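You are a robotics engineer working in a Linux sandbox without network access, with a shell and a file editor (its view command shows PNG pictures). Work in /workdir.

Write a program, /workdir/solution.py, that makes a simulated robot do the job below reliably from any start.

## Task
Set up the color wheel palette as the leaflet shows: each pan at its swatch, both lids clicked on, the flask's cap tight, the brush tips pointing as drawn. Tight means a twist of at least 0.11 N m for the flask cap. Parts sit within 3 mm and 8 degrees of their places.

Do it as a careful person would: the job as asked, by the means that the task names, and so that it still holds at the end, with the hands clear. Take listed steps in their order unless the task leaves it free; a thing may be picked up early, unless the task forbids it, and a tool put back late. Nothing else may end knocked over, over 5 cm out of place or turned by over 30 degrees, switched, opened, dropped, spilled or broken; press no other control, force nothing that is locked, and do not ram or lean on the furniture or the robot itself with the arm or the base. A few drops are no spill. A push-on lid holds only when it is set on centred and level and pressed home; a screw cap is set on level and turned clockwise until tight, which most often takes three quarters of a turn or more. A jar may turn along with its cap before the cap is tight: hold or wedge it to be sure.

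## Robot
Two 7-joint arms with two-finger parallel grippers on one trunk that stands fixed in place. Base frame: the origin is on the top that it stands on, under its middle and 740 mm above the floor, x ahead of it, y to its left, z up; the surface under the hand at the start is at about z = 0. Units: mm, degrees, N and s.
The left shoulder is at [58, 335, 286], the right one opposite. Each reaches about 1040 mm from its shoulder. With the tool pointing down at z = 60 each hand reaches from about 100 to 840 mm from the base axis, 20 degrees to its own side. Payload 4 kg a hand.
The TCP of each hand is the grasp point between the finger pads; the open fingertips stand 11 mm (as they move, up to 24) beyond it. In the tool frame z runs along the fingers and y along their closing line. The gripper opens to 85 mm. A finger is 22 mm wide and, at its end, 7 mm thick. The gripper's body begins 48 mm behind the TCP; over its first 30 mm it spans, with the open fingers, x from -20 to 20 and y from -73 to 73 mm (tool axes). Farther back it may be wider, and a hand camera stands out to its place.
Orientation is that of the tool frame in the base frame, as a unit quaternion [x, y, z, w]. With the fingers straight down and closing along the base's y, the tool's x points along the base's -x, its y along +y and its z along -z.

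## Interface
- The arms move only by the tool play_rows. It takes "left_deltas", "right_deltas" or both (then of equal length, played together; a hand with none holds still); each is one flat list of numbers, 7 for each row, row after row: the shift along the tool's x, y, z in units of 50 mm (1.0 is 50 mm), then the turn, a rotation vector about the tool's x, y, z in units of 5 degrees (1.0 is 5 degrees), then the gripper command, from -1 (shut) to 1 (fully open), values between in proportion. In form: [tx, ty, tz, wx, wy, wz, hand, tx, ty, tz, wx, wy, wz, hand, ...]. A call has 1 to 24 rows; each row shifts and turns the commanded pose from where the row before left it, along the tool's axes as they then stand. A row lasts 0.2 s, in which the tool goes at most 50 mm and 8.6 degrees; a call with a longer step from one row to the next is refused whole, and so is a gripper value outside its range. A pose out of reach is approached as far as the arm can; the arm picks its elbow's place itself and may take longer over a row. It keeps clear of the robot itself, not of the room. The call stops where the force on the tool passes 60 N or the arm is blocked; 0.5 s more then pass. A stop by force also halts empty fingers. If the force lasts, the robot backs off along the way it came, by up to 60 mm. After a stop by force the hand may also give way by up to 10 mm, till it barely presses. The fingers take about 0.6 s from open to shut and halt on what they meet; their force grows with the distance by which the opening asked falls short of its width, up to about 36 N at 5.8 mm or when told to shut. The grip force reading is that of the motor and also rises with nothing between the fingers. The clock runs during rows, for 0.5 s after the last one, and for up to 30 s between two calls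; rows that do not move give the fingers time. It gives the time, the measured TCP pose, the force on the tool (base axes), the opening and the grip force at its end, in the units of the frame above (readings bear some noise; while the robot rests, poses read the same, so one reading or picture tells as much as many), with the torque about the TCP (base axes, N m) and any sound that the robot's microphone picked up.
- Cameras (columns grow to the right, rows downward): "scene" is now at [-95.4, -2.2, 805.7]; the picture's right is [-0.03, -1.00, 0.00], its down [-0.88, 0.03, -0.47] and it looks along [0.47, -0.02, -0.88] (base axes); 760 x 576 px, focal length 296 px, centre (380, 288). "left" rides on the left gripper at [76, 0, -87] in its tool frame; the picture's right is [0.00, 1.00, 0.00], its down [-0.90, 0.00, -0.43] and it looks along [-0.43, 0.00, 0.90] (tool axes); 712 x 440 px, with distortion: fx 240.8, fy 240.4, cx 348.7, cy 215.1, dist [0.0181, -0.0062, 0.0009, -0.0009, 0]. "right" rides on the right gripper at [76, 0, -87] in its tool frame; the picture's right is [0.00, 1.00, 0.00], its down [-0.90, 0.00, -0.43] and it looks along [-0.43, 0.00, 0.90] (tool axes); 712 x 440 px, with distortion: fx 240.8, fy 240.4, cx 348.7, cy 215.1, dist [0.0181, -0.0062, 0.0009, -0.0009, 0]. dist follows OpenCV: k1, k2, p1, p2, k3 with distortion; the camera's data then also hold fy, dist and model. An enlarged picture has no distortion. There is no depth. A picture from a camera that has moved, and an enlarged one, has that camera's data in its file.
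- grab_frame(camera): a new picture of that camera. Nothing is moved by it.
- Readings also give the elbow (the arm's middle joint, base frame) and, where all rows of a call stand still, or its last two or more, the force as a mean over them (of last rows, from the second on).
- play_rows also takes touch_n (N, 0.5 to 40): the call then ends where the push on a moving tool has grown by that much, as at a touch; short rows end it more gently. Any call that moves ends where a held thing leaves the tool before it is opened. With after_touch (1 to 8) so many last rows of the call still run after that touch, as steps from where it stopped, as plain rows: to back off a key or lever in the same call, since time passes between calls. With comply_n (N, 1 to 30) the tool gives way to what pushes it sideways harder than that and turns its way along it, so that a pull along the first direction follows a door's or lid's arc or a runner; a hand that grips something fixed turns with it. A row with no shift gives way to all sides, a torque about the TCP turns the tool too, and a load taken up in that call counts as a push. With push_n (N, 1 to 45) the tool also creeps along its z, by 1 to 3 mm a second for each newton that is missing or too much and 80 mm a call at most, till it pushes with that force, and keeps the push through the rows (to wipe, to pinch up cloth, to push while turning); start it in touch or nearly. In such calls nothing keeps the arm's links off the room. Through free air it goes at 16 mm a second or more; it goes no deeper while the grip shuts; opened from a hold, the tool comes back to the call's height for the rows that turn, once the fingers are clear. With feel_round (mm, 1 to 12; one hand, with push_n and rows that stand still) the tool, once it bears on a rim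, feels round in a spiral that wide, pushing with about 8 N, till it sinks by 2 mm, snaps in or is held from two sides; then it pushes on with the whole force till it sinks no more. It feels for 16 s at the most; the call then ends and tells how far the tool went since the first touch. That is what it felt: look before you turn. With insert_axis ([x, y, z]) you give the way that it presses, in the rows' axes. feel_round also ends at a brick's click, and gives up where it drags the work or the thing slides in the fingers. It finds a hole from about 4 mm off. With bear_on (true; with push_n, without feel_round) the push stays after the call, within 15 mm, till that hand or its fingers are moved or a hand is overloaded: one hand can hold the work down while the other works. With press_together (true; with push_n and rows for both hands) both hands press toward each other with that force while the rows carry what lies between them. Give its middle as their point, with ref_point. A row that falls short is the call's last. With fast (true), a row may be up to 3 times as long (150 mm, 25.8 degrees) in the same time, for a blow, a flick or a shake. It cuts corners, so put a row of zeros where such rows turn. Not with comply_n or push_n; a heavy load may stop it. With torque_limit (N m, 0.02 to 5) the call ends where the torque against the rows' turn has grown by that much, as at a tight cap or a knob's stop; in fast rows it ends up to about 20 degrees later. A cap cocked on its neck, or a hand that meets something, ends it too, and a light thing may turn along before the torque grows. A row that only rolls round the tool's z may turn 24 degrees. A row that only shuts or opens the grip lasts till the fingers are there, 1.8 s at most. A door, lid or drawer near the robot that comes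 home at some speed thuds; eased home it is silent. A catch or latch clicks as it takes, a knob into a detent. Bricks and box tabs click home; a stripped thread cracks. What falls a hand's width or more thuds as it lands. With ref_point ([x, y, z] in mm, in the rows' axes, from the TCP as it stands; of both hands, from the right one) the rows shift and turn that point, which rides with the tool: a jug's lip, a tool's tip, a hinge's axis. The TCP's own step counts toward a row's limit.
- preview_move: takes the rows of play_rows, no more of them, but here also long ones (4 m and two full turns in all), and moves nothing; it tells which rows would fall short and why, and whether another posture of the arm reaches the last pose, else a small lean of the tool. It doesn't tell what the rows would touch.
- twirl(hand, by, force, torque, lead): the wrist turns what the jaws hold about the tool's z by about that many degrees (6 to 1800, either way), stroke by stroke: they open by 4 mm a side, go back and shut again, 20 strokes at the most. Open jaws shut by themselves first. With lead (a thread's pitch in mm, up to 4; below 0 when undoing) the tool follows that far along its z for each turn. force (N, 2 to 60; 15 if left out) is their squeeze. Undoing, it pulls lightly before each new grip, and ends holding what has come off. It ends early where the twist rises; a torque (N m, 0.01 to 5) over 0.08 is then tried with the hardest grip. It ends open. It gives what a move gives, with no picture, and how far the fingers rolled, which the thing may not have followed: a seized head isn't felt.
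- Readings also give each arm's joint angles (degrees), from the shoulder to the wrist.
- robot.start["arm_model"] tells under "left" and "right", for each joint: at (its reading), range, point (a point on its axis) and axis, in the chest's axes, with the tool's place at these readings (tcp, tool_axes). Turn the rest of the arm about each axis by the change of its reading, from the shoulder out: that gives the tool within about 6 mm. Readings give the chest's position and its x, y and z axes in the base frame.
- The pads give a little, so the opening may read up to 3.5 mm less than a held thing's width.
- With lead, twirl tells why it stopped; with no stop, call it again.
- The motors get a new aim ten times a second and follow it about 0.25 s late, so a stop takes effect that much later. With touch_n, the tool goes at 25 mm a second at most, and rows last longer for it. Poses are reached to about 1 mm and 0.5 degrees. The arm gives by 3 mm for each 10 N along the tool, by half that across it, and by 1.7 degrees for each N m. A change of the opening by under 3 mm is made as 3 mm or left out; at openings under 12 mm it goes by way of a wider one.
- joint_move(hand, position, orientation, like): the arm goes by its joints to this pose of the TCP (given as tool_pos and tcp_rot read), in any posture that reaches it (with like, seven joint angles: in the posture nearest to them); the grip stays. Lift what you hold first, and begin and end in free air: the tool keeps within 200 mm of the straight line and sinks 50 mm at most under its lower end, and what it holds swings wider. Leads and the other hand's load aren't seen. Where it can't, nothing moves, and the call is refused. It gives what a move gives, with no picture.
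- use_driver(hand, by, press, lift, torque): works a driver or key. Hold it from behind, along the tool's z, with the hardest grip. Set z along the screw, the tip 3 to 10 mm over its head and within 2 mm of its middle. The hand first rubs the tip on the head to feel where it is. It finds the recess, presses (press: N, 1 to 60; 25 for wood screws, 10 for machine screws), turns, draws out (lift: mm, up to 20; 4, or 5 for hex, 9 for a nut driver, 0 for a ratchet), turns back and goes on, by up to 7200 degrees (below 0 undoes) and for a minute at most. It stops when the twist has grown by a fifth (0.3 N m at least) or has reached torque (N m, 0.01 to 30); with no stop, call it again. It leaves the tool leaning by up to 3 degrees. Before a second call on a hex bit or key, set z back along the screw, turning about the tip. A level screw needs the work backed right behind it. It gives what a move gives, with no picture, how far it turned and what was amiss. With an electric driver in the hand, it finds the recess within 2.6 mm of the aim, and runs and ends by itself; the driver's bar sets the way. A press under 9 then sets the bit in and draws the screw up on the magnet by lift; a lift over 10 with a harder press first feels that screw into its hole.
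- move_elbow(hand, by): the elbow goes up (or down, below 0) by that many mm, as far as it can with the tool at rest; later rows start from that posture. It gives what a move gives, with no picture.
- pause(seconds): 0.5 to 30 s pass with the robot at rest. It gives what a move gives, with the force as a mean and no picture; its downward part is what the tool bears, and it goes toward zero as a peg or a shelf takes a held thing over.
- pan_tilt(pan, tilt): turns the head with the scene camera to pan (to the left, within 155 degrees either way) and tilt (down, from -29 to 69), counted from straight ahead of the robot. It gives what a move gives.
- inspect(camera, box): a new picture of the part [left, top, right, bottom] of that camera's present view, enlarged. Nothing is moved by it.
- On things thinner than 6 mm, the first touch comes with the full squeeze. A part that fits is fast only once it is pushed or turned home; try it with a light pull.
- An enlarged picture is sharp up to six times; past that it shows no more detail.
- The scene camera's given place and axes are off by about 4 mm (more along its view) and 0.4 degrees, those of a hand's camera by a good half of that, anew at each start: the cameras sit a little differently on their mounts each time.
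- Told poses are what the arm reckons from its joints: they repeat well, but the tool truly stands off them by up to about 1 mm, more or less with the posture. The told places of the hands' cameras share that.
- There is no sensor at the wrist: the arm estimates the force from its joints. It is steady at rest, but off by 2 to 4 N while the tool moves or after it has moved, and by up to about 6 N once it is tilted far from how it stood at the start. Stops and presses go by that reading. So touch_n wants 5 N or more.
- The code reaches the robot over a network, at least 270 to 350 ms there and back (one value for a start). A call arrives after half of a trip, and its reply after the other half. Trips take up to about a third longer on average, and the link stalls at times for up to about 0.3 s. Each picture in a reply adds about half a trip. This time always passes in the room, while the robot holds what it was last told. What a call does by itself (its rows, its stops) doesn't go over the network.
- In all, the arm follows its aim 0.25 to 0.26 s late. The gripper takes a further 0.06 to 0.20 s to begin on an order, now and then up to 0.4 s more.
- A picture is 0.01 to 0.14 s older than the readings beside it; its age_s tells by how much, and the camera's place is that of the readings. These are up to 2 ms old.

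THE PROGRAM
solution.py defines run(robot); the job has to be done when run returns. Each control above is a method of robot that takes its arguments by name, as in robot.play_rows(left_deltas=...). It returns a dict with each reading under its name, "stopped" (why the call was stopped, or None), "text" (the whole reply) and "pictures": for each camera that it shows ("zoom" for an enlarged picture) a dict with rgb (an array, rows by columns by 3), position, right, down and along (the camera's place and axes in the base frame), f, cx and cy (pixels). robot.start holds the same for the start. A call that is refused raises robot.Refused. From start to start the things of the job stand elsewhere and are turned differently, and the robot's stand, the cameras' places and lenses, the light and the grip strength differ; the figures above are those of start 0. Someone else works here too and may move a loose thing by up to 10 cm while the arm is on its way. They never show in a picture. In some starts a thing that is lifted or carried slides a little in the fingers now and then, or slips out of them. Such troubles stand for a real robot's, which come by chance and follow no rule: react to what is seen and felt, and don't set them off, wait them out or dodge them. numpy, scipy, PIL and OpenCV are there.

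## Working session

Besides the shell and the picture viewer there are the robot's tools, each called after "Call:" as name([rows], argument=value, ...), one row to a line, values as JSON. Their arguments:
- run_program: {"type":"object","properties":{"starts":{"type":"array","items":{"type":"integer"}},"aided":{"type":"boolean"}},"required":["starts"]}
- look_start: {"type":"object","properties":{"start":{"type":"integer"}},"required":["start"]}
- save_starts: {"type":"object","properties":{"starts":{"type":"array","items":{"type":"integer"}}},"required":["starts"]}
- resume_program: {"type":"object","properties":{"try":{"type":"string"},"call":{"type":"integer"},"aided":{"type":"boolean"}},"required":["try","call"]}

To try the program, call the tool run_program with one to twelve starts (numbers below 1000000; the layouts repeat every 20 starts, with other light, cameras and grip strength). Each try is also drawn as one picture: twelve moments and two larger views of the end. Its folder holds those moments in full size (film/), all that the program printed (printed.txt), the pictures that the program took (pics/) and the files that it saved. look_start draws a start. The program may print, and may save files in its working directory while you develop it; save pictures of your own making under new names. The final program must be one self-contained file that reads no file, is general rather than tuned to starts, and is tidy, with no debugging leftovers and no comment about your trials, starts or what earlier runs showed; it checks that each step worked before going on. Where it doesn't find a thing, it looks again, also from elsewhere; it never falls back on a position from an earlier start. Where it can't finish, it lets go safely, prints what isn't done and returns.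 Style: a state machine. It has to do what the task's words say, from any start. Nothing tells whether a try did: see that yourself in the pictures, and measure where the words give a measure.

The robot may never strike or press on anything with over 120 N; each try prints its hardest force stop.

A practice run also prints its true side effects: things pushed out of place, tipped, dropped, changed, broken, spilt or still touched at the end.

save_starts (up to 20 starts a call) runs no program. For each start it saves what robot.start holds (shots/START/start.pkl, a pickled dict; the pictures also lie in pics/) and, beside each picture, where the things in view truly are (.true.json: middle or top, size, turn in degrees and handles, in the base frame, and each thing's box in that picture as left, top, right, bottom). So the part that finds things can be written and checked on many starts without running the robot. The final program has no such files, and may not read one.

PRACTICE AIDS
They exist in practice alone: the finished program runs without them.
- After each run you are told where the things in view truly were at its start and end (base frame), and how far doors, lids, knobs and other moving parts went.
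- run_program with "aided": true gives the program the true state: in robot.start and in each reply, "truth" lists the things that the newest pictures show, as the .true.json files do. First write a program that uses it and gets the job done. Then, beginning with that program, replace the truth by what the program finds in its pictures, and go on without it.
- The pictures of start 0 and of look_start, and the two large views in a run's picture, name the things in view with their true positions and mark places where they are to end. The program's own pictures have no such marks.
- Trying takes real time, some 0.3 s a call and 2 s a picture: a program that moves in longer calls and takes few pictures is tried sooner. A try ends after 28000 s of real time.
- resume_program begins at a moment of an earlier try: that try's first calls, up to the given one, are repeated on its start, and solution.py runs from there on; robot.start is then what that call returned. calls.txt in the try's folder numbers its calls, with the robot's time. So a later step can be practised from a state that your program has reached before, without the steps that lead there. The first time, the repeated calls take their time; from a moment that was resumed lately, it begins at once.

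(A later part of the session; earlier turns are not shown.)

```bash
cd /workdir && cat src/00_head.py src/10_shapes.py src/15_kit.py
```

```text
"""Sets up the color wheel palette as its leaflet shows.

Lengths are in mm, angles in degrees, forces in N. A pose is a 4 x 4 matrix.
A part's frame has its origin in the middle of its foot, z up, x along its length.
"""
import contextlib
import copy
import functools
import itertools
from dataclasses import dataclass, replace
from enum import Enum, auto

import cv2
import numpy as np
from numpy.linalg import inv, norm
from scipy import ndimage
from scipy.optimize import least_squares, linear_sum_assignment, linprog
from scipy.spatial.transform import Rotation

UP = np.array([0.0, 0.0, 1.0])


# ------------------------------------------------------------------ poses

def pose(position=(0, 0, 0), rotation=np.eye(3)):
    count = np.broadcast_shapes(np.shape(position)[:-1], np.shape(rotation)[:-2])
    matrix = np.tile(np.eye(4), (*count, 1, 1))
    matrix[..., :3, :3], matrix[..., :3, 3] = rotation, position
    return matrix


def turn(vector):
    return Rotation.from_rotvec(vector, degrees=True).as_matrix()


def turn_of(rotation):
    return Rotation.from_matrix(rotation).as_rotvec(degrees=True)


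def yawed(angle):
    return turn(np.multiply.outer(angle, UP))


def shifted(frame, shift):
    moved = frame.copy()
    moved[..., :3, 3] += shift
    return moved


def apply(frame, points):
    return np.asarray(points, float) @ np.swapaxes(frame[..., :3, :3], -1, -2) + (
        frame[..., None, :3, 3] if frame.ndim > 2 else frame[:3, 3])


def unit(vectors):
    return vectors / np.maximum(norm(vectors, axis=-1, keepdims=True), 1e-9)


def yaw_of(frame):
    return np.degrees(np.arctan2(frame[..., 1, 0] - frame[..., 0, 1], frame[..., 0, 0] + frame[..., 1, 1]))


def tilt_of(frame):
    return np.degrees(np.arccos(np.clip(frame[2, 2], -1, 1)))


def wrapped(angle, period=360.0):
    return (angle + period / 2) % period - period / 2


def angle_between(first, second):
    cosine = ((first[..., :3, :3] * second[..., :3, :3]).sum((-1, -2)) - 1) / 2
    return np.degrees(np.arccos(np.clip(cosine, -1, 1)))


def tool_down(yaw, lean=0.0):
    """Fingers down; at yaw 0 the camera is on the robot's side, and a lean raises it."""
    return yawed(yaw) @ turn([0, 180 + lean, 0])


def level(frame):
    return pose(frame[:3, 3], yawed(yaw_of(frame)))


def between(start, end, share, spin=0.0):
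    """The pose at a share of the straight way from start to end, turning about the vertical by about spin."""
    share = np.asarray(share, float)
    spin = spin + wrapped(yaw_of(end @ inv(start)) - spin)
    rest = turn_of(inv(start)[..., :3, :3] @ yawed(-spin) @ end[..., :3, :3])
    return pose(start[..., :3, 3] + share[..., None] * (end - start)[..., :3, 3],
                yawed(share * spin) @ start[..., :3, :3] @ turn(share[..., None] * rest))


# ------------------------------------------------------------------ shapes

@dataclass
class Solid:
    """A block with rounded upright corners, standing on the origin of its frame."""
    frame: np.ndarray
    size: tuple
    corner: float = 0.0

    def at(self, frame):
        return Solid(frame @ self.frame, self.size, self.corner)

    def local(self, points):
        return apply(inv(self.frame), points) - UP * self.size[2] / 2

    def distance(self, points):
        beyond = np.abs(self.local(points)) - np.array(self.size) / 2
        across = norm(np.maximum(beyond[..., :2] + self.corner, 0), axis=-1) - self.corner
        return np.maximum(across, beyond[..., 2])

    def hides(self, eye, points):
        start, half = self.local(eye), np.array(self.size) / 2 + 0.4
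        way = self.local(points) - start + 1e-9
        first, second = (-half - start) / way, (half - start) / way
        enters, leaves = np.minimum(first, second).max(-1), np.maximum(first, second).min(-1)
        return (enters < leaves) & (enters > 0) & (enters < 1)

    def skin(self, spacing):
        """Points all over its surface."""
        lines = [np.linspace(-side / 2, side / 2, int(side / spacing) + 2) for side in self.size]
        points = np.array(list(itertools.product(*lines)))
        points = points[(np.abs(points) >= np.array(self.size) / 2).any(1)]
        core = np.array(self.size[:2]) / 2 - self.corner
        inner = np.clip(points[:, :2], -core, core)
        rest = points[:, :2] - inner
        points[:, :2] = inner + unit(rest) * np.abs(rest).max(1, keepdims=True)
        return apply(self.frame, points + UP * self.size[2] / 2)


def block(xs, ys, zs, corner=0.0):
    size = tuple(abs(high - low) for low, high in (xs, ys, zs))
    return Solid(pose([np.mean(xs), np.mean(ys), min(zs)]), size, corner)


def post(x, y, radius, zs):
    return block((x - radius, x + radius), (y - radius, y + radius), zs, radius)


# An edge shows while the cosine between its outward way and the way to the eye lies in its window.
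ALWAYS, NEAR, FAR, NOT_FAR, CONTOUR = (-1, 1), (0.15, 1), (-1, -0.02), (-0.02, 1), (-0.131, 0.131)
# Outward across an edge the picture gets whiter or darker, changes between red and green, or changes in any way.
WHITER, MUCH_WHITER, DARKER, HUE, ANY = 1, 0.3, -1, 2, 0
EDGE = np.dtype([("point", float, 3), ("along", float, 3), ("out", float, 3),
                 ("change", float), ("window", float, 2)])


def edges(points, along, out, change, window=ALWAYS):
    made = np.zeros(len(points), EDGE)
    made["point"], made["along"], made["out"] = points, along, out
    made["change"], made["window"] = change, window
    return made


def moved(model, frame):
    made = model.copy()
    made["point"] = apply(frame, model["point"])
    made["along"], made["out"] = (model[name] @ frame[:3, :3].T for name in ("along", "out"))
    return made


def spokes(angles):
    angles = np.radians(angles)
    return np.column_stack([np.cos(angles), np.sin(angles), 0 * angles])


def circle(radius, z, *look, angles=range(0, 360, 9)):
    out = spokes(angles)
    return edges(out * radius + UP * z, np.cross(UP, out), out, *look)


def rectangle(half_x, half_y, z, *look, corner=2.0, spacing=2.5):
    sides = []
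    for out, (away, half) in zip(spokes([0, 90, 180, 270]), [(half_x, half_y), (half_y, half_x)] * 2):
        along = np.cross(UP, out)
        steps = np.linspace(corner - half, half - corner, int(2 * half / spacing))
        sides.append(edges(out * away + steps[:, None] * along + UP * z, along, out, *look))
    return np.concatenate(sides)


def barrel(radius, zs, angles=range(0, 360, 15), change=ANY, flare=0.0):
    """The lines in which an upright cylinder, or a cone that flares by so much, ends for the eye."""
    out = spokes(angles)
    return np.concatenate([edges(out * (radius + flare * (z - zs[0])) + UP * z, unit(UP + flare * out),
                                 unit(out - flare * UP), change, CONTOUR) for z in zs])


# ------------------------------------------------------------------ pictures

class View:
    """A picture without distortion, its camera's pose, and the solids that block its sight."""

    def __init__(self, tiles, mount=np.eye(4)):
        first = tiles[0]
        axes = Rotation.from_matrix(np.transpose([first["right"], first["down"], first["along"]]))
        self.told = pose(first["position"], axes.as_matrix())
        self.frame, self.blinds, self.focal = self.told @ mount, [], first["f"]
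        spans = np.array([(np.array([[0, 0], tile["rgb"].shape[1::-1]]) - (tile["cx"], tile["cy"]))
                          * self.focal / tile["f"] for tile in tiles])
        self.centre = -spans[:, 0].min(0) - 0.5
        self.size = np.round(spans[:, 1].max(0) - spans[:, 0].min(0)).astype(int)
        self.rgb = np.zeros((self.size[1], self.size[0], 3), np.uint8)
        for tile in tiles:
            scale = self.focal / tile["f"]
            offset = self.centre - scale * (np.array([tile["cx"], tile["cy"]]) - 0.5)
            cv2.warpAffine(np.ascontiguousarray(tile["rgb"]), np.column_stack([np.eye(2) * scale, offset]),
                           self.size.tolist(), self.rgb, borderMode=cv2.BORDER_TRANSPARENT)

    @property
    def eye(self):
        return self.frame[:3, 3]

    def behind(self, solids):
        """The same view with more solids in its way."""
        view = copy.copy(self)
        view.blinds = [*self.blinds, *solids]
        return view

    def project(self, points):
        local = (points - self.eye) @ self.frame[:3, :3]
        return local[..., :2] / np.maximum(local[..., 2:], 1) * self.focal + self.centre

    def onto(self, pixels, z):
        """Where the pixels' rays meet the level z."""
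        flat = (np.asarray(pixels) - self.centre) / self.focal
        rays = np.concatenate([flat, np.ones_like(flat[..., :1])], -1) @ self.frame[:3, :3].T
        return self.eye + rays * (z - self.eye[2]) / np.minimum(rays[..., 2:], -0.1)

    def grain(self, points):
        """The size of a pixel at the points."""
        return (points - self.eye) @ self.frame[:3, 2] / self.focal

    def sees(self, points, blinds=()):
        pixels = self.project(points)
        seen = ((pixels > 6) & (pixels < self.size - 7)).all(-1)
        for solid in [*self.blinds, *blinds]:
            seen &= ~solid.hides(self.eye, points)
        return seen

    def colours(self, points):
        pixels = self.project(points).reshape(-1, 2).astype(np.float32)
        padded = np.resize(pixels, (len(pixels) // 1024 + 1, 1024, 2))
        found = cv2.remap(self.rgb, padded, None, cv2.INTER_LINEAR, borderMode=cv2.BORDER_REPLICATE)
        return found.reshape(-1, 3)[:len(pixels)].reshape(points.shape).astype(np.float32)

    def visible(self, model, frames, blinds=()):
        """The edges' points and ways along and across, as the eye sees them, and which show."""
        points = apply(frames, model["point"])
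        along, out = (model[name] @ np.swapaxes(frames[..., :3, :3], -1, -2) for name in ("along", "out"))
        across = unit(np.cross(self.eye - points, along))
        facing = (np.cross(along, across) * out).sum(-1)
        shown = (facing >= model["window"][:, 0]) & (facing <= model["window"][:, 1])
        shown[shown] = self.sees(points[shown], blinds)
        return points, along, across * np.sign((across * out).sum(-1, keepdims=True)), shown

    def find_edges(self, points, along, across, change, reach):
        """How far across each edge the picture has it, and how clearly (0 to 1)."""
        step = max(0.5 * np.median(self.grain(points)), reach / 14)
        offsets = step * np.arange(-int(reach / step) - 4, int(reach / step) + 5)
        profile = self.colours(points[:, None, None] + offsets[:, None, None] * across[:, None, None]
                               + np.linspace(-0.8, 0.8, 5)[:, None] * along[:, None, None]).mean(2)
        slope = 4 * ndimage.gaussian_filter1d(channels(profile), 1.3, axis=1, order=1)
        clarity = np.tanh(contrast(slope, change[:, None]) / 80)
        peaks = (clarity[:, 1:-1] > clarity[:, :-2]) & (clarity[:, 1:-1] >= clarity[:, 2:])
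        nearness = np.exp(-0.7 * (offsets[1:-1] / (reach + step)) ** 2) * (abs(offsets[1:-1]) < reach + step)
        best = np.argmax(peaks * np.sqrt(np.maximum(clarity[:, 1:-1], 0)) * nearness, axis=1)
        before, peak, after = (np.arctanh(0.999 * clarity[np.arange(len(best)), best + k]) for k in range(3))
        fine = np.clip(0.5 * (before - after) / np.minimum(before - 2 * peak + after, -1e-6), -1, 1)
        return offsets[best + 1] + step * fine, np.clip(8 * peak - 0.3, 0, 1) * (best > 0)


def channels(colours):
    """Red, green and blue with their whiteness and redness."""
    red, green = colours[..., :1], colours[..., 1:2]
    return np.concatenate([colours, colours.min(-1, keepdims=True), 150 * (red - green) / (red + green + 20)], -1)


def contrast(step, change):
    """How much of a step in the channels is of the wanted sort."""
    return np.select([change == ANY, change == HUE], [norm(step[..., :3], axis=-1) / 1.5, abs(step[..., 4])],
                     change * step[..., 3])


def nudged(frame, step, pivot):
    """The frame shifted by step[:3] and turned about the pivot by step[3:]."""
    rotation = turn(step[..., 3:])
    return pose(rotation @ (frame[:3, 3] - pivot) + pivot + step[..., :3], rotation @ frame[:3, :3])


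def equations(view, model, frame, reach, blinds):
    """For each edge that shows: its place, the way across, its miss, its weight, and if it agrees."""
    points, along, across, shown = view.visible(model, frame, blinds)
    points, along, across = points[shown], along[shown], across[shown]
    if not shown.any():
        return points, across, *np.zeros((3, 0))
    miss, clarity = view.find_edges(points, along, across, model["change"][shown], reach)
    noise = 0.1 + 0.4 * view.grain(points)
    weight = clarity / (noise ** 2 + 0.1 * reach ** 2) / (1 + (miss / (noise + 0.3 * reach)) ** 2) ** 2
    return points, across, miss, weight, clarity * (np.abs(miss) < 0.15 + 1.5 * noise)


def fit(model, view, guess, spread, reach=2.5, axes=np.eye(3), blinds=()):
    """The pose that lays the model's edges on the picture's, and the share of edges that agree.

    spread: how far the guess may be off along and about the given axes.
    """
    frame, total = guess, np.zeros(6)
    basis = np.kron(np.eye(2), axes)
    stiffness = basis @ np.diag(1 / np.square(spread)) @ basis.T
    middle = model["point"].mean(0)
    for span in np.geomspace(reach, 0.5, 7):
        points, across, miss, weight, agree = equations(view, model, frame, span, blinds)
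        if len(points) < 12:
            return guess, 0.0
        pivot = apply(frame, middle)
        effect = np.hstack([across, np.radians(np.cross(points - pivot, across))])
        weighted = effect.T * weight / 3
        step = np.linalg.solve(weighted @ effect + stiffness, weighted @ miss - stiffness @ total)
        frame, total = nudged(frame, step, pivot), total + step
    return frame, agree.mean()


def best_guess(model, view, guesses, blinds=()):
    """The guess at which the model's edges meet most contrast."""
    points, _, across, shown = view.visible(model, guesses, blinds)
    step = channels(view.colours(points + 0.7 * across)) - channels(view.colours(points - 0.7 * across))
    score = (np.tanh(contrast(step, model["change"]) / 40) * shown).sum(1) / (shown.sum(1) + 10)
    return guesses[np.argmax(score)]


def tries(frame, pivot, *spans, axes=np.eye(3)):
    """The frame nudged by every mix of the six spans' steps, along and about the axes."""
    steps = np.array(list(itertools.product(*spans)), float)
    return nudged(frame, steps @ np.kron(np.eye(2), axes.T), pivot)


# ------------------------------------------------------------------ the kit

MAT_TOP, WHEEL_TOP = 6.0, 23.0
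LEAFLET_FOOT = 178.0
# In the wheel's frame: what parts may lie on, from the mat up to the rims of the wells.
MAT = block((-133, 167), (-373, 307), (-WHEEL_TOP, MAT_TOP - WHEEL_TOP))
BOARD = block((-124.5, 124.5), (-190.5, 124.5), (-WHEEL_TOP, 0), 14)
WELLS = post(0, 0, 108, (0, 4.5))
TERRACES = [MAT, BOARD, WELLS]
# What the hands keep clear of: the board, the leaning leaflets behind it, the brushes' cradles.
FIXTURES = [BOARD, block((0, 20), (-700, 700), (0, 310)).at(pose([LEAFLET_FOOT, 0, -WHEEL_TOP], turn([0, 28, 0]))),
            *(block((x - 3, x + 3), (-180, -132), (0, 14)) for x in (-60, 0))]


def ground_under(points, wheel, beside):
    """The height of the highest terrace at each point or so far beside it."""
    local, heights = apply(inv(wheel), points), 0
    for solid in TERRACES:
        local[..., 2] = solid.frame[2, 3]
        heights = np.where(solid.distance(local) < beside, WHEEL_TOP + solid.frame[2, 3] + solid.size[2], heights)
    return heights


# Each paint: its swatch's bearing on the wheel, and its colour beside a white of 250.
PAINTS = {"scarlet": (-90, (211, 19, 21)), "orange": (-60, (240, 103, 22)),
          "ochre": (-30, (191, 138, 27)), "lemon": (0, (250, 242, 102)),
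          "turquoise": (150, (11, 186, 194)), "ultramarine": (180, (30, 64, 218)),
          "violet": (-150, (137, 44, 190)), "rose": (-120, (241, 107, 188)),
          "black": (30, (24, 24, 25)), "gray": (60, (112, 117, 127)),
          "umber": (90, (94, 40, 19)), "sap green": (120, (70, 176, 32))}


@dataclass(eq=False)
class Kind:
    name: str
    body: Solid
    period: float        # the turn about z after which it looks the same; 0 if round
    model: np.ndarray    # its edges
    patch: tuple         # its plain patch: the height, and the ranges of length and width
    spots: np.ndarray    # where its colour shows
    whites: np.ndarray   # where it is white
    tints: dict          # the colours that it comes in
    hold: float          # the height of the fingertips over its foot in a grip
    sunk: float          # how deep it sits in or over its seat
    yaws: tuple = (0,)   # the turns to try on its patch's direction
    raised: float = 0.0  # how high it mostly lies over the ground
    drawn_on: float = 0  # how much lower it sits once it is fastened
    tipped: tuple = ()   # the kinds as which it shows when it has tipped over
    ring: tuple = ()     # points around it, where the picture is less white than on it
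    face: tuple = ()     # the way in which a tipped part's top points, where that shows


def grid(xs, ys, zs):
    return np.array(list(itertools.product(xs, ys, zs)), float)


def brush_edges():
    """The edges of a brush's handle: its sides, the taper and the end of its butt, and its front end."""
    top, butt = spokes(range(105, 256, 10)), spokes(range(130, 231, 20))
    upright = [barrel(4.8, range(-50, 49, 7), change=HUE),
               barrel(2.0, np.arange(-59.5, -56, 0.8), change=HUE, flare=0.5),
               edges(butt * 1.8 - UP * 60, np.cross(UP, butt), -UP, HUE),
               edges(top * 4.8 + UP * 50, np.cross(UP, top), UP, HUE)]
    return moved(np.concatenate(upright), pose([0, 0, 4.8], turn([0, 90, 0])))


def flask_walls():
    corner = moved(barrel(4.5, range(5, 38, 4), range(0, 91, 15)), pose([14.5, 14.5, 0]))
    return np.concatenate([moved(corner, pose(rotation=yawed(angle))) for angle in range(0, 360, 90)])


def flask_edges():
    return np.concatenate([
        circle(6.4, 53, WHITER, angles=range(0, 360, 15)), circle(9.3, 52.4, ANY, FAR),
        rectangle(18.9, 18.9, 39, ANY, (-0.55, -0.02), corner=5),
        rectangle(17, 17, 42, ANY, (-1, -0.55), corner=5), rectangle(19, 19, 1, ANY, NEAR, corner=5), flask_walls()])


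NOWHERE = np.zeros((0, 3))
PAN = Kind("pan", block((-16, 16), (-10, 10), (0, 11), 1), 180,
           np.concatenate([rectangle(15.04, 9, 11.05, MUCH_WHITER), rectangle(16.1, 10.05, 10.9, DARKER),
                           rectangle(15.7, 9.7, 1.05, ANY, NEAR)]),
           (11, (17, 40), (9, 25)), grid(range(-12, 13, 4), range(-6, 7, 4), [11]),
           rectangle(15.5, 9.5, 11, ANY)["point"],
           {f"{name} pan": colour for name, (_, colour) in PAINTS.items()}, 4.3, 4.8, (-4, 0, 4))
CUP = Kind("cup", post(0, 0, 18, (0, 24)), 0,
           np.concatenate([circle(14.97, 24, WHITER), circle(18, 23, ANY, FAR), circle(18, 1, ANY, NEAR),
                           circle(17.05, 24, DARKER, NEAR), barrel(18.1, range(4, 21, 4))]),
           (24, (25, 36), (21, 34)), grid(range(-8, 9, 4), range(-8, 9, 4), [24]),
           circle(16, 24, ANY)["point"], {"cup": (120, 118, 115)}, 14.0, 5.1)
LID = Kind("lid", post(0, 0, 21, (0, 11)), 0,
           np.concatenate([circle(21.1, 10, ANY, FAR), circle(21, 0, ANY, NOT_FAR),
                           circle(20.1, 11, ANY, NEAR), barrel(21.1, (3, 6))]),
           (9, (35, 58), (33, 50)), grid(range(-12, 13, 6), range(-12, 13, 6), [11]),
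           NOWHERE, {"lid": (35, 90, 190)}, 2.5, 5.4, drawn_on=0.8)
FLASK = Kind("flask", block((-19, 19), (-19, 19), (0, 53), 4.5), 90, flask_edges(),
             (53, (9, 16), (7, 15)), grid((-3, 0, 3), (-3, 0, 3), [53]),
             NOWHERE, {"flask": (55, 88, 95)}, 27.0, 8.0, range(-44, 45, 4))
CAP = Kind("cap", post(0, 0, 14, (0, 13.5)), 0,
           np.concatenate([circle(13.8, 12.7, ANY, FAR), circle(13.9, 0.3, ANY, NOT_FAR),
                           circle(12.9, 13.5, ANY, NEAR), barrel(14, (3, 6, 9))]),
           (11, (21, 44), (20, 36)), grid(range(-8, 9, 4), range(-8, 9, 4), [13.5]),
           NOWHERE, {"cap": (56, 55, 56)}, 4.0, 2.0, drawn_on=7.3)
BRUSH = Kind("brush", block((-60, 103), (-4.8, 4.8), (0, 9.6), 1), 360, brush_edges(),
             (5, (92, 128), (6, 16)), grid(range(-45, 46, 6), (-3, 3), [8]),
             NOWHERE, {"red brush": (170, 22, 20), "green brush": (35, 115, 50)}, -4.0, 6.0,
             (-2, -1, 0, 1, 2), 10.0)
KINDS = (PAN, CUP, LID, FLASK, CAP, BRUSH)
WHITE = (235, 235, 235)


def tipped(name, size, period, model, colour, yaws, face=()):
    """The kind for a part that has tipped over; quarter turns about its x axis right it."""
    x, y, z = size
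    return Kind(name, block((-x / 2, x / 2), (-y / 2, y / 2), (0, z), 1 if period else x / 2), period, model,
                (z, (0.8 * max(x, y), 1.4 * max(x, y)), (0.7 * min(x, y), 1.3 * min(x, y) + 0.4 * z)),
                grid((-x / 4, 0, x / 4), (-y / 4, 0, y / 4), [z]), NOWHERE, {name: colour}, max(z / 2 - 5, 2), 0, yaws,
                ring=rectangle(x / 2 + 9, y / 2 + 9, z, ANY)["point"] if colour == WHITE else (), face=face)


def tipped_box(name, x, y, z, face=()):
    corners = [moved(barrel(0.5, np.arange(3, z - 1, 2.5), range(0, 91, 15)), pose([a - 0.5, b - 0.5, 0]))
               for a, b in ((x / 2, y / 2), (y / 2, x / 2)) * 2]
    model = np.concatenate([rectangle(x / 2, y / 2, z, DARKER), rectangle(x / 2, y / 2, 0.5, ANY, NEAR),
                            *(moved(corner, pose(rotation=yawed(90 * n))) for n, corner in enumerate(corners))])
    return tipped(name, (x, y, z), 180, model, WHITE, range(-12, 13, 4), face)


def on_its_side(kind, period, upright_edges, colour, face=()):
    width, _, height = kind.body.size
    model = moved(np.concatenate(upright_edges), pose([0, height / 2, width / 2], turn([90, 0, 0])))
    return tipped("on its side", (width, height, width), period, model, colour, range(0, period, 10), face)


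CUP_WALL = barrel(18, np.arange(2, 23, 2.5))
PAN.tipped = (tipped_box("on its side", 32, 11, 20), tipped_box("on its end", 20, 11, 32),
              tipped_box("upside down", 32, 20, 11, -UP))
CUP.tipped = (on_its_side(CUP, 180, [CUP_WALL, *(circle(18, z, ANY, NOT_FAR) for z in (0, 24))], WHITE),
              tipped("upside down", CUP.body.size, 0,
                     np.concatenate([CUP_WALL, circle(18, 24, DARKER), circle(18, 0.5, ANY, NEAR)]), WHITE, [0], -UP))
FLASK.tipped = (on_its_side(FLASK, 360, [flask_walls(), barrel(9.3, range(45, 53, 2)), circle(9.3, 53, ANY, NOT_FAR),
                                         rectangle(18.7, 18.7, 0.3, ANY, NOT_FAR, corner=5),
                                         rectangle(17, 17, 42, ANY, NOT_FAR, corner=5)], (170, 200, 210), (0, -1, 0)),)


@dataclass(eq=False)
class Step:
    """One part of the leaflet: its seat in the wheel's frame, or on the part of an earlier step."""
    name: str
    kind: Kind
    tint: str
    seat: np.ndarray
    under: "Step" = None
    placed: np.ndarray = None    # where its part was seen to sit, in the wheel's frame
    setbacks: int = 0


def leaflet():
    steps = [Step(f"{name} pan", PAN, f"{name} pan", pose(rotation=yawed(bearing)) @ pose([88, 0, 0]))
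             for name, (bearing, _) in PAINTS.items()]
    cups = [Step(f"{side} cup", CUP, "cup", pose([0, y, 0])) for side, y in (("left", 46.2), ("right", -46.2))]
    lids = [Step(f"{cup.name}'s lid", LID, "lid", pose([0, 0, 18.6]), cup) for cup in cups]
    flask = Step("flask", FLASK, "flask", pose())
    return [*steps, *cups, *lids, flask, Step("flask's cap", CAP, "cap", pose([0, 0, 51]), flask),
            Step("green brush", BRUSH, "green brush", pose([-30, -171, 7.2])),
            Step("red brush", BRUSH, "red brush", pose([-30, -141, 7.2]))]


def wheel_edges():
    """The rims of the wheel's wells, and its swatches."""
    well = np.concatenate([
        moved(np.concatenate([rectangle(16.43, 10.4, 3.7, WHITER, corner=2.5, spacing=5),
                              rectangle(18.98, 12.96, 4.8, DARKER, corner=4, spacing=5)]), pose([88, 0, 0])),
        circle(118.26, 0, ANY, angles=range(-7, 8, 2))])
    ring = np.concatenate([circle(18.53, 3.93, WHITER, angles=range(0, 360, 15)),
                           circle(21.51, 5.05, DARKER, angles=range(0, 360, 15))])
    return np.concatenate([
        *(moved(well, pose(rotation=yawed(angle))) for angle in range(0, 360, 30)),
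        *(moved(ring, pose([0, y, 0])) for y in (-46.2, 46.2)),
        rectangle(19.49, 19.49, 6.9, WHITER, spacing=4), rectangle(22.6, 22.6, 8, DARKER, corner=4, spacing=4)])


WHEEL = wheel_edges()
```

```bash
cd /workdir && cat src/17_find.py src/20_chain.py
```

```text
# ------------------------------------------------------------------ finding things

@dataclass(eq=False)
class Thing:
    kind: Kind
    frame: np.ndarray
    agreement: float
    unlike: dict    # for each tint of its kind, how unlike it looks
    grain: float    # the size of a pixel on it

    @property
    def solid(self):
        return self.kind.body.at(self.frame)

    @property
    def middle(self):
        return apply(self.frame, UP * self.kind.body.size[2] / 2)

    @property
    def tint(self):
        return min(self.unlike, key=self.unlike.get)

    @property
    def oddness(self):
        return self.unlike[self.tint]

    @property
    def merit(self):
        return self.agreement - 0.5 * self.oddness - tilt_of(self.frame) / 300 - 0.18 * (self.kind not in KINDS)

    def pool(self, other):
        """Takes in the colour that another view gives it; the finer view counts more."""
        share = self.grain ** 2 / (self.grain ** 2 + other.grain ** 2)
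        self.unlike = {tint: own + share * (other.unlike[tint] - own) for tint, own in self.unlike.items()}

    def shows_in(self, view):
        return view.sees(apply(self.frame, self.kind.spots)).all()

    def overlaps(self, other):
        return min(self.solid.distance(other.middle), other.solid.distance(self.middle)) < 2

    def lines_up(self, solid, view):
        """Whether the view has the solid where it has this thing."""
        return solid.hides(view.eye, self.middle + 60 * unit(self.middle - view.eye))

    def doubles(self, other, view):
        """Whether it is the other one seen again; a tipped or like-coloured one may be misjudged in its depth."""
        doubtful = self.kind not in KINDS or self.tint == other.tint
        return self.overlaps(other) or doubtful and self.lines_up(other.solid, view)


def hue_of(colours):
    """Each colour's hue as a pure colour, and how much of it there is (0 for gray, up to 1)."""
    low, high = np.min(colours, -1, keepdims=True), np.max(colours, -1, keepdims=True)
    return (colours - low) / (high - low + 1), np.minimum((high - low) / (0.3 * high + 10), 1)[..., 0]


def unlikeness(colours, wanted, whites=(160, 330)):
    """How unlike the colours are to the wanted ones, when white lies in that range; 0 is alike, 1 quite different."""
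    (hue, strength), (wanted_hue, wanted_strength) = hue_of(colours), hue_of(np.array(wanted))
    brightest, dimmest = (np.max(colours, -1) / np.maximum(white, 1) for white in whites)
    shade = np.max(wanted, -1) / 250
    return norm([np.minimum(strength, wanted_strength) * norm(hue - wanted_hue, axis=-1),
                 0.7 * (strength - wanted_strength),
                 1.5 * (shade - np.clip(shade, dimmest, brightest))], axis=0)


def unlike_paint(colours, paints, white):
    """The unlikeness of colours beside a white; where that is at its limit, the paints may be washed out by glare."""
    unlike = []
    for gain in np.linspace(1, 1.75, 6):
        bright = gain * np.array(paints)
        washed = np.minimum(bright + 0.4 * np.maximum(bright.max(-1, keepdims=True) - 255, 0), 255)
        unlike.append(unlikeness(colours, washed, [white] * 2) + (gain - 1) * np.interp(white, (235, 252), (1.5, 0.2)))
    return np.min(unlike, 0)


def as_thing(kind, view, frame, agreement=0.0):
    """The part with its colour judged; that of a fitted pan by what does not lie in shadow."""
    percentile = 85 if kind is PAN and agreement else 50
    spots, whites = (apply(frame, points) for points in (kind.spots, kind.whites))
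    seen, wanted = view.sees(spots), list(kind.tints.values())
    colour = np.percentile(view.colours(spots[seen] if seen.any() else spots), percentile, axis=0)
    unlike = (unlike_paint(colour, wanted, np.percentile(view.colours(whites).max(1), 70)) if len(whites)
              else unlikeness(colour, wanted))
    if len(kind.ring):
        surround = np.percentile(view.colours(apply(frame, kind.ring)).min(1), 72)
        unlike += np.interp(colour.min() / (surround + 1), (1.02, 1.1), (0.6, 0))
    return Thing(kind, frame, agreement, dict(zip(kind.tints, unlike)), float(view.grain(frame[:3, 3])))


@functools.lru_cache(1)
def patches(view):
    """Compact patches that stand out all around: their middle's pixel, length, width and yaw."""
    whiteness = cv2.GaussianBlur(view.rgb.min(2), (0, 0), 0.6)
    redness = cv2.GaussianBlur(view.rgb[..., 0].astype(np.float32) - view.rgb[..., 1], (0, 0), 2)
    roughness = cv2.morphologyEx(cv2.GaussianBlur(view.rgb, (0, 0), 1), cv2.MORPH_GRADIENT, np.ones((3, 3))).max(2)
    masks = itertools.chain((whiteness > level for level in (*range(14, 80, 6), *range(80, 250, 10))),
                            (redness > level for level in (-65, -50, -38, -28, 45, 65, 85, 110)),
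                            (roughness > level for level in (5, 8, 13, 22)))
    found = []
    for mask in masks:
        for outline in cv2.findContours(mask.astype(np.uint8), cv2.RETR_LIST, cv2.CHAIN_APPROX_NONE)[0]:
            if not 36 < len(outline) < 2500:
                continue
            flat = view.onto(outline[:, 0], 15)[:, :2].astype(np.float32)
            middle, sides, yaw = cv2.minAreaRect(flat)
            if cv2.contourArea(flat) > 0.66 * sides[0] * sides[1] and min(sides) > 5:
                found.append((view.project(np.array([*middle, 15])), max(sides), min(sides),
                              yaw + 90 * (sides[1] > sides[0])))
    return found


def patches_like(view, z, lengths, widths):
    """One place and yaw for each cluster of patches that have the size when at the level z."""
    clusters = []
    scale = (view.eye[2] - z) / (view.eye[2] - 15)
    for pixel, length, width, yaw in patches(view):
        if lengths[0] < length * scale < lengths[1] and widths[0] < width * scale < widths[1]:
            place = view.onto(pixel, z)
            near = [cluster for cluster in clusters if norm(cluster[0][0] - place) < 3.5]
            if near:
                near[0].append((place, yaw))
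            else:
                clusters.append([(place, yaw)])
    return [cluster[len(cluster) // 2] for cluster in sorted(clusters, key=len, reverse=True)]


def lock_on(view, guess):
    """The wheel's frame near the guess, and its agreement."""
    shifts = range(-6, 7)
    frame = best_guess(WHEEL[::5], view, tries(guess, guess[:3, 3], shifts, shifts, [0], [0], [0], range(-3, 4)))
    for tilt in (0.1, 0.5, 0.5):
        frame, agreement = fit(WHEEL, view, frame, (3, 3, 5, tilt, tilt, 2), 2)
    return frame, agreement


def find_wheel(view):
    """The wheel's frame from its ring of swatches, or None."""
    bearings = np.array([bearing for bearing, _ in PAINTS.values()])
    colours = np.array([colour for _, colour in PAINTS.values()])
    guesses = np.array([pose(place, yawed(yaw + 90 + flip)) @ pose([-114, 0, 0]) @ pose(rotation=yawed(-bearing))
                        for place, yaw in patches_like(view, WHEEL_TOP, (28, 44), (5, 13))
                        for flip in (0, 180) for bearing in bearings])
    if not len(guesses):
        return None
    swatches, gaps = (apply(guesses, 114 * spokes(bearings + shift)) for shift in (0, 15))
    unlike = unlike_paint(view.colours(swatches), colours, view.colours(gaps).min(-1))
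    likeness = (np.maximum(1 - unlike / 0.7, 0) * view.sees(swatches)).sum(1)
    for best in np.argsort(-likeness)[:3]:
        if likeness[best] < 2.5:
            break
        nearer = unit(view.eye - guesses[best, :3, 3])
        frame, agreement = max((lock_on(view, shifted(guesses[best], depth * nearer)) for depth in range(-12, 13, 6)),
                               key=lambda result: result[1])
        if agreement > 0.3:
            return frame
    return None


def by_its_ends(view, frame, turns):
    """A brush's frame slid along the line in which it shows, to where its handle's ends are seen."""
    middle = apply(frame, [-5, 0, 4.8])
    across = unit(np.cross(middle - view.eye, frame[:3, 0]))
    axes = np.column_stack([frame[:3, 0], across, np.cross(frame[:3, 0], across)])
    guesses = [tries(nudged(frame, np.append(np.zeros(3), frame[:3, 2] * angle), middle), middle,
                     np.arange(-14, 14, 0.7), [0], (0, -2, 2, -4, 4, -7, 7), [0], [0], [0], axes=axes)
               for angle in turns]
    return best_guess(BRUSH.model[np.abs(BRUSH.model["point"][:, 0] + 1) > 50], view, np.concatenate(guesses))


def settle(kind, view, near, scope=1, margin=0.05):
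    """The part that lies within scope of the pose near; level, unless leaning agrees better by the margin."""
    few = kind.model[::1 if kind is BRUSH else 1 + len(kind.model) // 110]
    top, steps = UP * kind.patch[0], range(-scope, scope + 1)
    flat = pose(apply(near, top) - top, yawed(yaw_of(near)))
    axes = flat[:3, :3]

    def fitted(guess, leeway, reach=1.5):
        spread = (3, 3, 5, 0.1 if kind is BRUSH else leeway, leeway, 6)
        frame, agreement = fit(kind.model, view, guess, spread, reach, axes)
        if kind is BRUSH:
            return fit(kind.model, view, by_its_ends(view, frame, (0, 180)), spread, 1, axes)
        return frame, agreement

    def leaning(start, bearing):
        shifts, yaws = (-1.5, 0, 1.5), (-6, 0, 6) if 0 < kind.period < 360 else [0]
        return best_guess(few, view, tries(start, apply(start, top), shifts, shifts, [0], [0], (10, 17, 24), yaws,
                                           axes=axes @ yawed(bearing)))

    guesses = tries(flat, apply(flat, top), steps, steps, [0], [0], [0], kind.yaws, axes=axes)
    frame, agreement = fitted(best_guess(few, view, guesses), 0.2)
    if 0.15 < agreement < 1 - margin:
        start = shifted(frame, apply(flat, top) - apply(frame, top)) if agreement < 0.5 else frame
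        guesses = [near, *(leaning(start, bearing) for bearing in range(0, 360, 180 if kind is BRUSH else 45))]
        best, _ = max((fitted(guess, 8, 2) for guess in guesses), key=lambda result: result[1])
        best, better = fitted(best, 8)
        if better > agreement + margin + 0.1 * (kind is BRUSH):
            frame, agreement = best, better
    return as_thing(kind, view, frame, agreement)


def rested(thing, view, wheel):
    """The thing as it would lie on the terraces in the same line of sight, if the view bears that out."""
    kind, frame = thing.kind, thing.frame
    skin, top = kind.body.skin(1.5), UP * kind.patch[0]
    foot, pixel = skin[skin[:, 2] == 0], view.project(apply(frame, top))
    for _ in range(2):
        heights = ground_under(apply(frame, 0.92 * foot), wheel, 0.1)
        sunk = WHEEL_TOP - apply(frame, foot)[:, 2].min()
        if kind.raised or heights.max() > WHEEL_TOP and sunk < 1:
            break
        if heights.max() > WHEEL_TOP:
            axes, z = frame[:3, :3], frame[2, 3] + sunk
        else:
            plumb = -0.75 * kind.body.size[2] * frame[2, :2] / frame[2, 2]    # where its weight bears on its foot
            *slopes, z = linprog([*plumb, 1], -(foot + UP), -heights, bounds=(None, None)).x
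            axes = yawed(yaw_of(frame)) @ turn(np.cross(np.degrees(np.arcsin(np.clip([*slopes, 0], -1, 1))), UP))
        frame = pose(view.onto(pixel, z + (axes @ top)[2]) - axes @ top, axes)
    if frame is thing.frame:
        return thing
    leeway = 0.2 if tilt_of(frame) < 1 else 2
    frame, agreement = fit(kind.model, view, frame, (3, 3, 0.5, leeway, leeway, 6), 1.5)
    return as_thing(kind, view, frame, thing.agreement) if agreement > 0.6 * thing.agreement else thing


def aligned(thing, frame):
    """Of the poses in which the thing looks the same, the one nearest to the frame."""
    turned = yaw_of(inv(thing.frame) @ frame)
    period = thing.kind.period
    return thing.frame @ pose(rotation=yawed(turned - wrapped(turned, period) if period else turned))


def centred(held, planned):
    """A part's pose in the tool's frame once the pads have pushed it square and to their middle."""
    pitch = turn_of(held[:3, :3] @ planned[:3, :3].T)[1]
    return pose(held[:3, 3] * (1, 0, 1), turn([0, pitch, 0]) @ planned[:3, :3])


def gripped(kind, view, guess, last, tool, width):
    """The pose of the part in the fingers, and its agreement; it may have slid from the guess and its last pose."""
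    def worth(result):
        """The agreement, less something for a turn and for a shift in depth, which the picture hardly shows."""
        depth = (result[0] - guess)[:3, 3] @ unit(guess[:3, 3] - view.eye)
        return result[1] - 0.015 * abs(depth) - 0.008 * max(angle_between(result[0], guess) - 4, 0)

    x, y, _ = apply(inv(tool) @ guess, kind.model["point"]).T
    model, axes = kind.model[(x > 13) | (np.abs(y - np.mean(y)) < width / 2 - 0.6)], tool[:3, :3]
    stayed = max((fit(model, view, each, (2, 1, 0.7, 0.7, 3, 0.7), 2, axes) for each in (guess, last)), key=worth)
    if worth(stayed) > 0.93:
        return stayed
    start = shifted(guess, axes[:, 1] * (axes[:, 1] @ (stayed[0] - guess)[:3, 3]))
    few, pitches = model[::1 + len(model) // 100], np.arange(-4, 5) * (2 if kind is BRUSH else 5)
    guesses = [best_guess(few, view, tries(start, apply(tool, UP * 20), xs, [0], zs, [0], pitches, [0], axes=axes))
               for xs in np.arange(-9.5, 10).reshape(4, -1) for zs in np.linspace(-6, 7, 12).reshape(4, -1)]
    slid = max((fit(model, view, each, (2, 1, 3, 1, 5, 1), 1.5, axes) for each in guesses), key=worth)
    return slid if worth(slid) > worth(stayed) + 0.05 else stayed


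def find_things(view, wheel, kinds):
    """The parts of these kinds that the view shows on this side of the leaflets."""
    found = []
    for kind, ground in itertools.product(kinds, (MAT_TOP / 2, WHEEL_TOP)):
        height, lengths, widths = kind.patch
        for place, yaw in patches_like(view, ground + kind.raised + height, lengths, widths):
            local = apply(inv(wheel), place) * (1, 1, 0)
            if local[0] > LEAFLET_FOOT or (BOARD.distance(local) <= 0) != (ground == WHEEL_TOP):
                continue
            rough = as_thing(kind, view, pose(place - UP * height, yawed(yaw)))
            if rough.oddness < 0.55 and not any(other.merit > 0.75 and rough.overlaps(other) for other in found):
                thing = settle(kind, view, rough.frame, 1 if kind in (PAN, FLASK) else 5)
                if thing.merit > (0.62 if ground == WHEEL_TOP else 0.54) and thing.shows_in(view):
                    found.append(thing)
    things = []
    for thing in sorted(found, key=lambda thing: 0.3 * (thing.kind is CAP) - thing.merit):
        if not any(thing.doubles(other, view) for other in things):
            things.append(rested(thing, view, wheel))
    return things


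def lens_mount(views, wheels):
    """From the wheel as several views have it: how the camera sits off its told place, the wheel, the worst miss."""
    marks = 90 * spokes([0, 90, 180, 270])

    def misses(values):
        mount = pose(values[:3], turn(values[3:6]))
        true = apply(pose([*values[6:8], WHEEL_TOP], yawed(values[8])), marks)
        seen = [apply(view.told @ mount @ inv(view.frame) @ wheel, marks) for view, wheel in zip(views, wheels)]
        return np.append(seen - true, values[:6] * np.repeat([0.1, 1], 3))

    solved = least_squares(misses, [0, 0, 0, 0, 0, 0, *wheels[0][:2, 3], yaw_of(wheels[0])])
    return (pose(solved.x[:3], turn(solved.x[3:6])), pose([*solved.x[6:8], WHEEL_TOP], yawed(solved.x[8])),
            np.abs(solved.fun).max())


# ------------------------------------------------------------------ kinematics

class Chain:
    """An arm's seven joints; its methods work on many postures at once."""

    def __init__(self, model, chest):
        self.limits = np.array(model["range"], float)
        self.points = apply(chest, model["point"])
        self.axes = unit(np.array(model["axis"]) @ chest[:3, :3].T)
        tool_axes = Rotation.from_matrix(np.transpose(model["tool_axes"])).as_matrix()
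        self.tool = chest @ pose(model["tcp"], tool_axes)
        tools, points, axes = self.forward(-np.array([model["at"]]))
        self.tool, self.points, self.axes = tools[0], points[0], axes[0]
        self.shoulder = self.points[1]

    def forward(self, postures):
        """The tool's pose, and a point and the direction of each joint's axis."""
        count = len(postures)
        rotation, origin = np.tile(np.eye(3), (count, 1, 1)), np.zeros((count, 3))
        points, axes = np.empty((count, 7, 3)), np.empty((count, 7, 3))
        for joint, angle in enumerate(np.radians(postures).T[:, :, None, None]):
            cross = np.cross(np.eye(3), self.axes[joint])
            points[:, joint] = rotation @ self.points[joint] + origin
            axes[:, joint] = rotation @ self.axes[joint]
            rotation = rotation @ (np.eye(3) + np.sin(angle) * cross
                                   + (1 - np.cos(angle)) * cross @ cross)
            origin = points[:, joint] - rotation @ self.points[joint]
        return pose(origin, rotation) @ self.tool, points, axes

    def follow(self, postures, goals, rounds=2):
        """The least joint motion toward the goals, as the arm makes it, and what is missed."""
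        for _ in range(rounds):
            tools, points, axes = self.forward(postures)
            twist = goals[:, :3, :3] @ np.swapaxes(tools[:, :3, :3], 1, 2)
            error = np.hstack([(goals[:, :3, 3] - tools[:, :3, 3]) / 300,
                               (twist[:, [2, 0, 1], [1, 2, 0]] - twist[:, [1, 2, 0], [2, 0, 1]]) / 2])
            effect = np.concatenate([np.cross(axes, tools[:, None, :3, 3] - points) / 300, axes], 2)
            square = np.swapaxes(effect, 1, 2) @ effect + 1e-5 * np.eye(6)
            step = (effect @ np.linalg.solve(square, error[..., None]))[..., 0]
            postures = postures + np.clip(np.degrees(step), -25, 25)
        return postures, norm(error, axis=1) * 300

    def reach(self, goals, swivels):
        """Elbow-up postures for the goals, with the upper arm rolled by the swivels."""
        wrists = apply(goals, [apply(inv(self.tool), self.points[5])])[:, 0]
        toward = wrists - self.shoulder
        postures = np.zeros((len(goals), 7))
        bearing = np.degrees(np.arctan2(toward[:, 1], toward[:, 0])) * np.sign(self.axes[0, 2])
        postures[:, 0], postures[:, 1] = bearing + 0.7 * swivels, 25
        postures[:, 2], postures[:, 3] = swivels, 110
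        free = [0, 1, 3]
        for _ in range(8):
            _, points, axes = self.forward(postures)
            effect = np.cross(axes[:, free], points[:, [5]] - points[:, free])
            square = np.swapaxes(effect, 1, 2) @ effect + np.eye(3)
            step = (effect @ np.linalg.solve(square, (wrists - points[:, 5])[..., None]))[..., 0]
            postures[:, free] += np.clip(np.degrees(step), -25, 25)
        forearm = self.forward(postures)[0][:, :3, :3] @ self.tool[:3, :3].T
        rest = np.swapaxes(forearm, 1, 2) @ goals[:, :3, :3] @ self.tool[:3, :3].T
        angles = np.degrees(np.stack([np.arctan2(rest[:, 1, 2], rest[:, 0, 2]),
                                      np.arccos(np.clip(rest[:, 2, 2], -1, 1)),
                                      np.arctan2(rest[:, 2, 1], -rest[:, 2, 0])], 1))
        postures[:, 4:] = angles * np.sign(self.axes[[4, 5, 6], [2, 1, 2]])
        postures, missed = self.follow(postures, goals)
        return wrapped(postures), missed

    def slack(self, postures):
        """Degrees left to the nearest joint limit or to a stretched-out wrist."""
        room = np.minimum(postures - self.limits[:, 0], self.limits[:, 1] - postures)
        room[:, 3] *= 3
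        return np.minimum(room.min(1), 1.5 * np.abs(postures[:, 5]) - 8)
```

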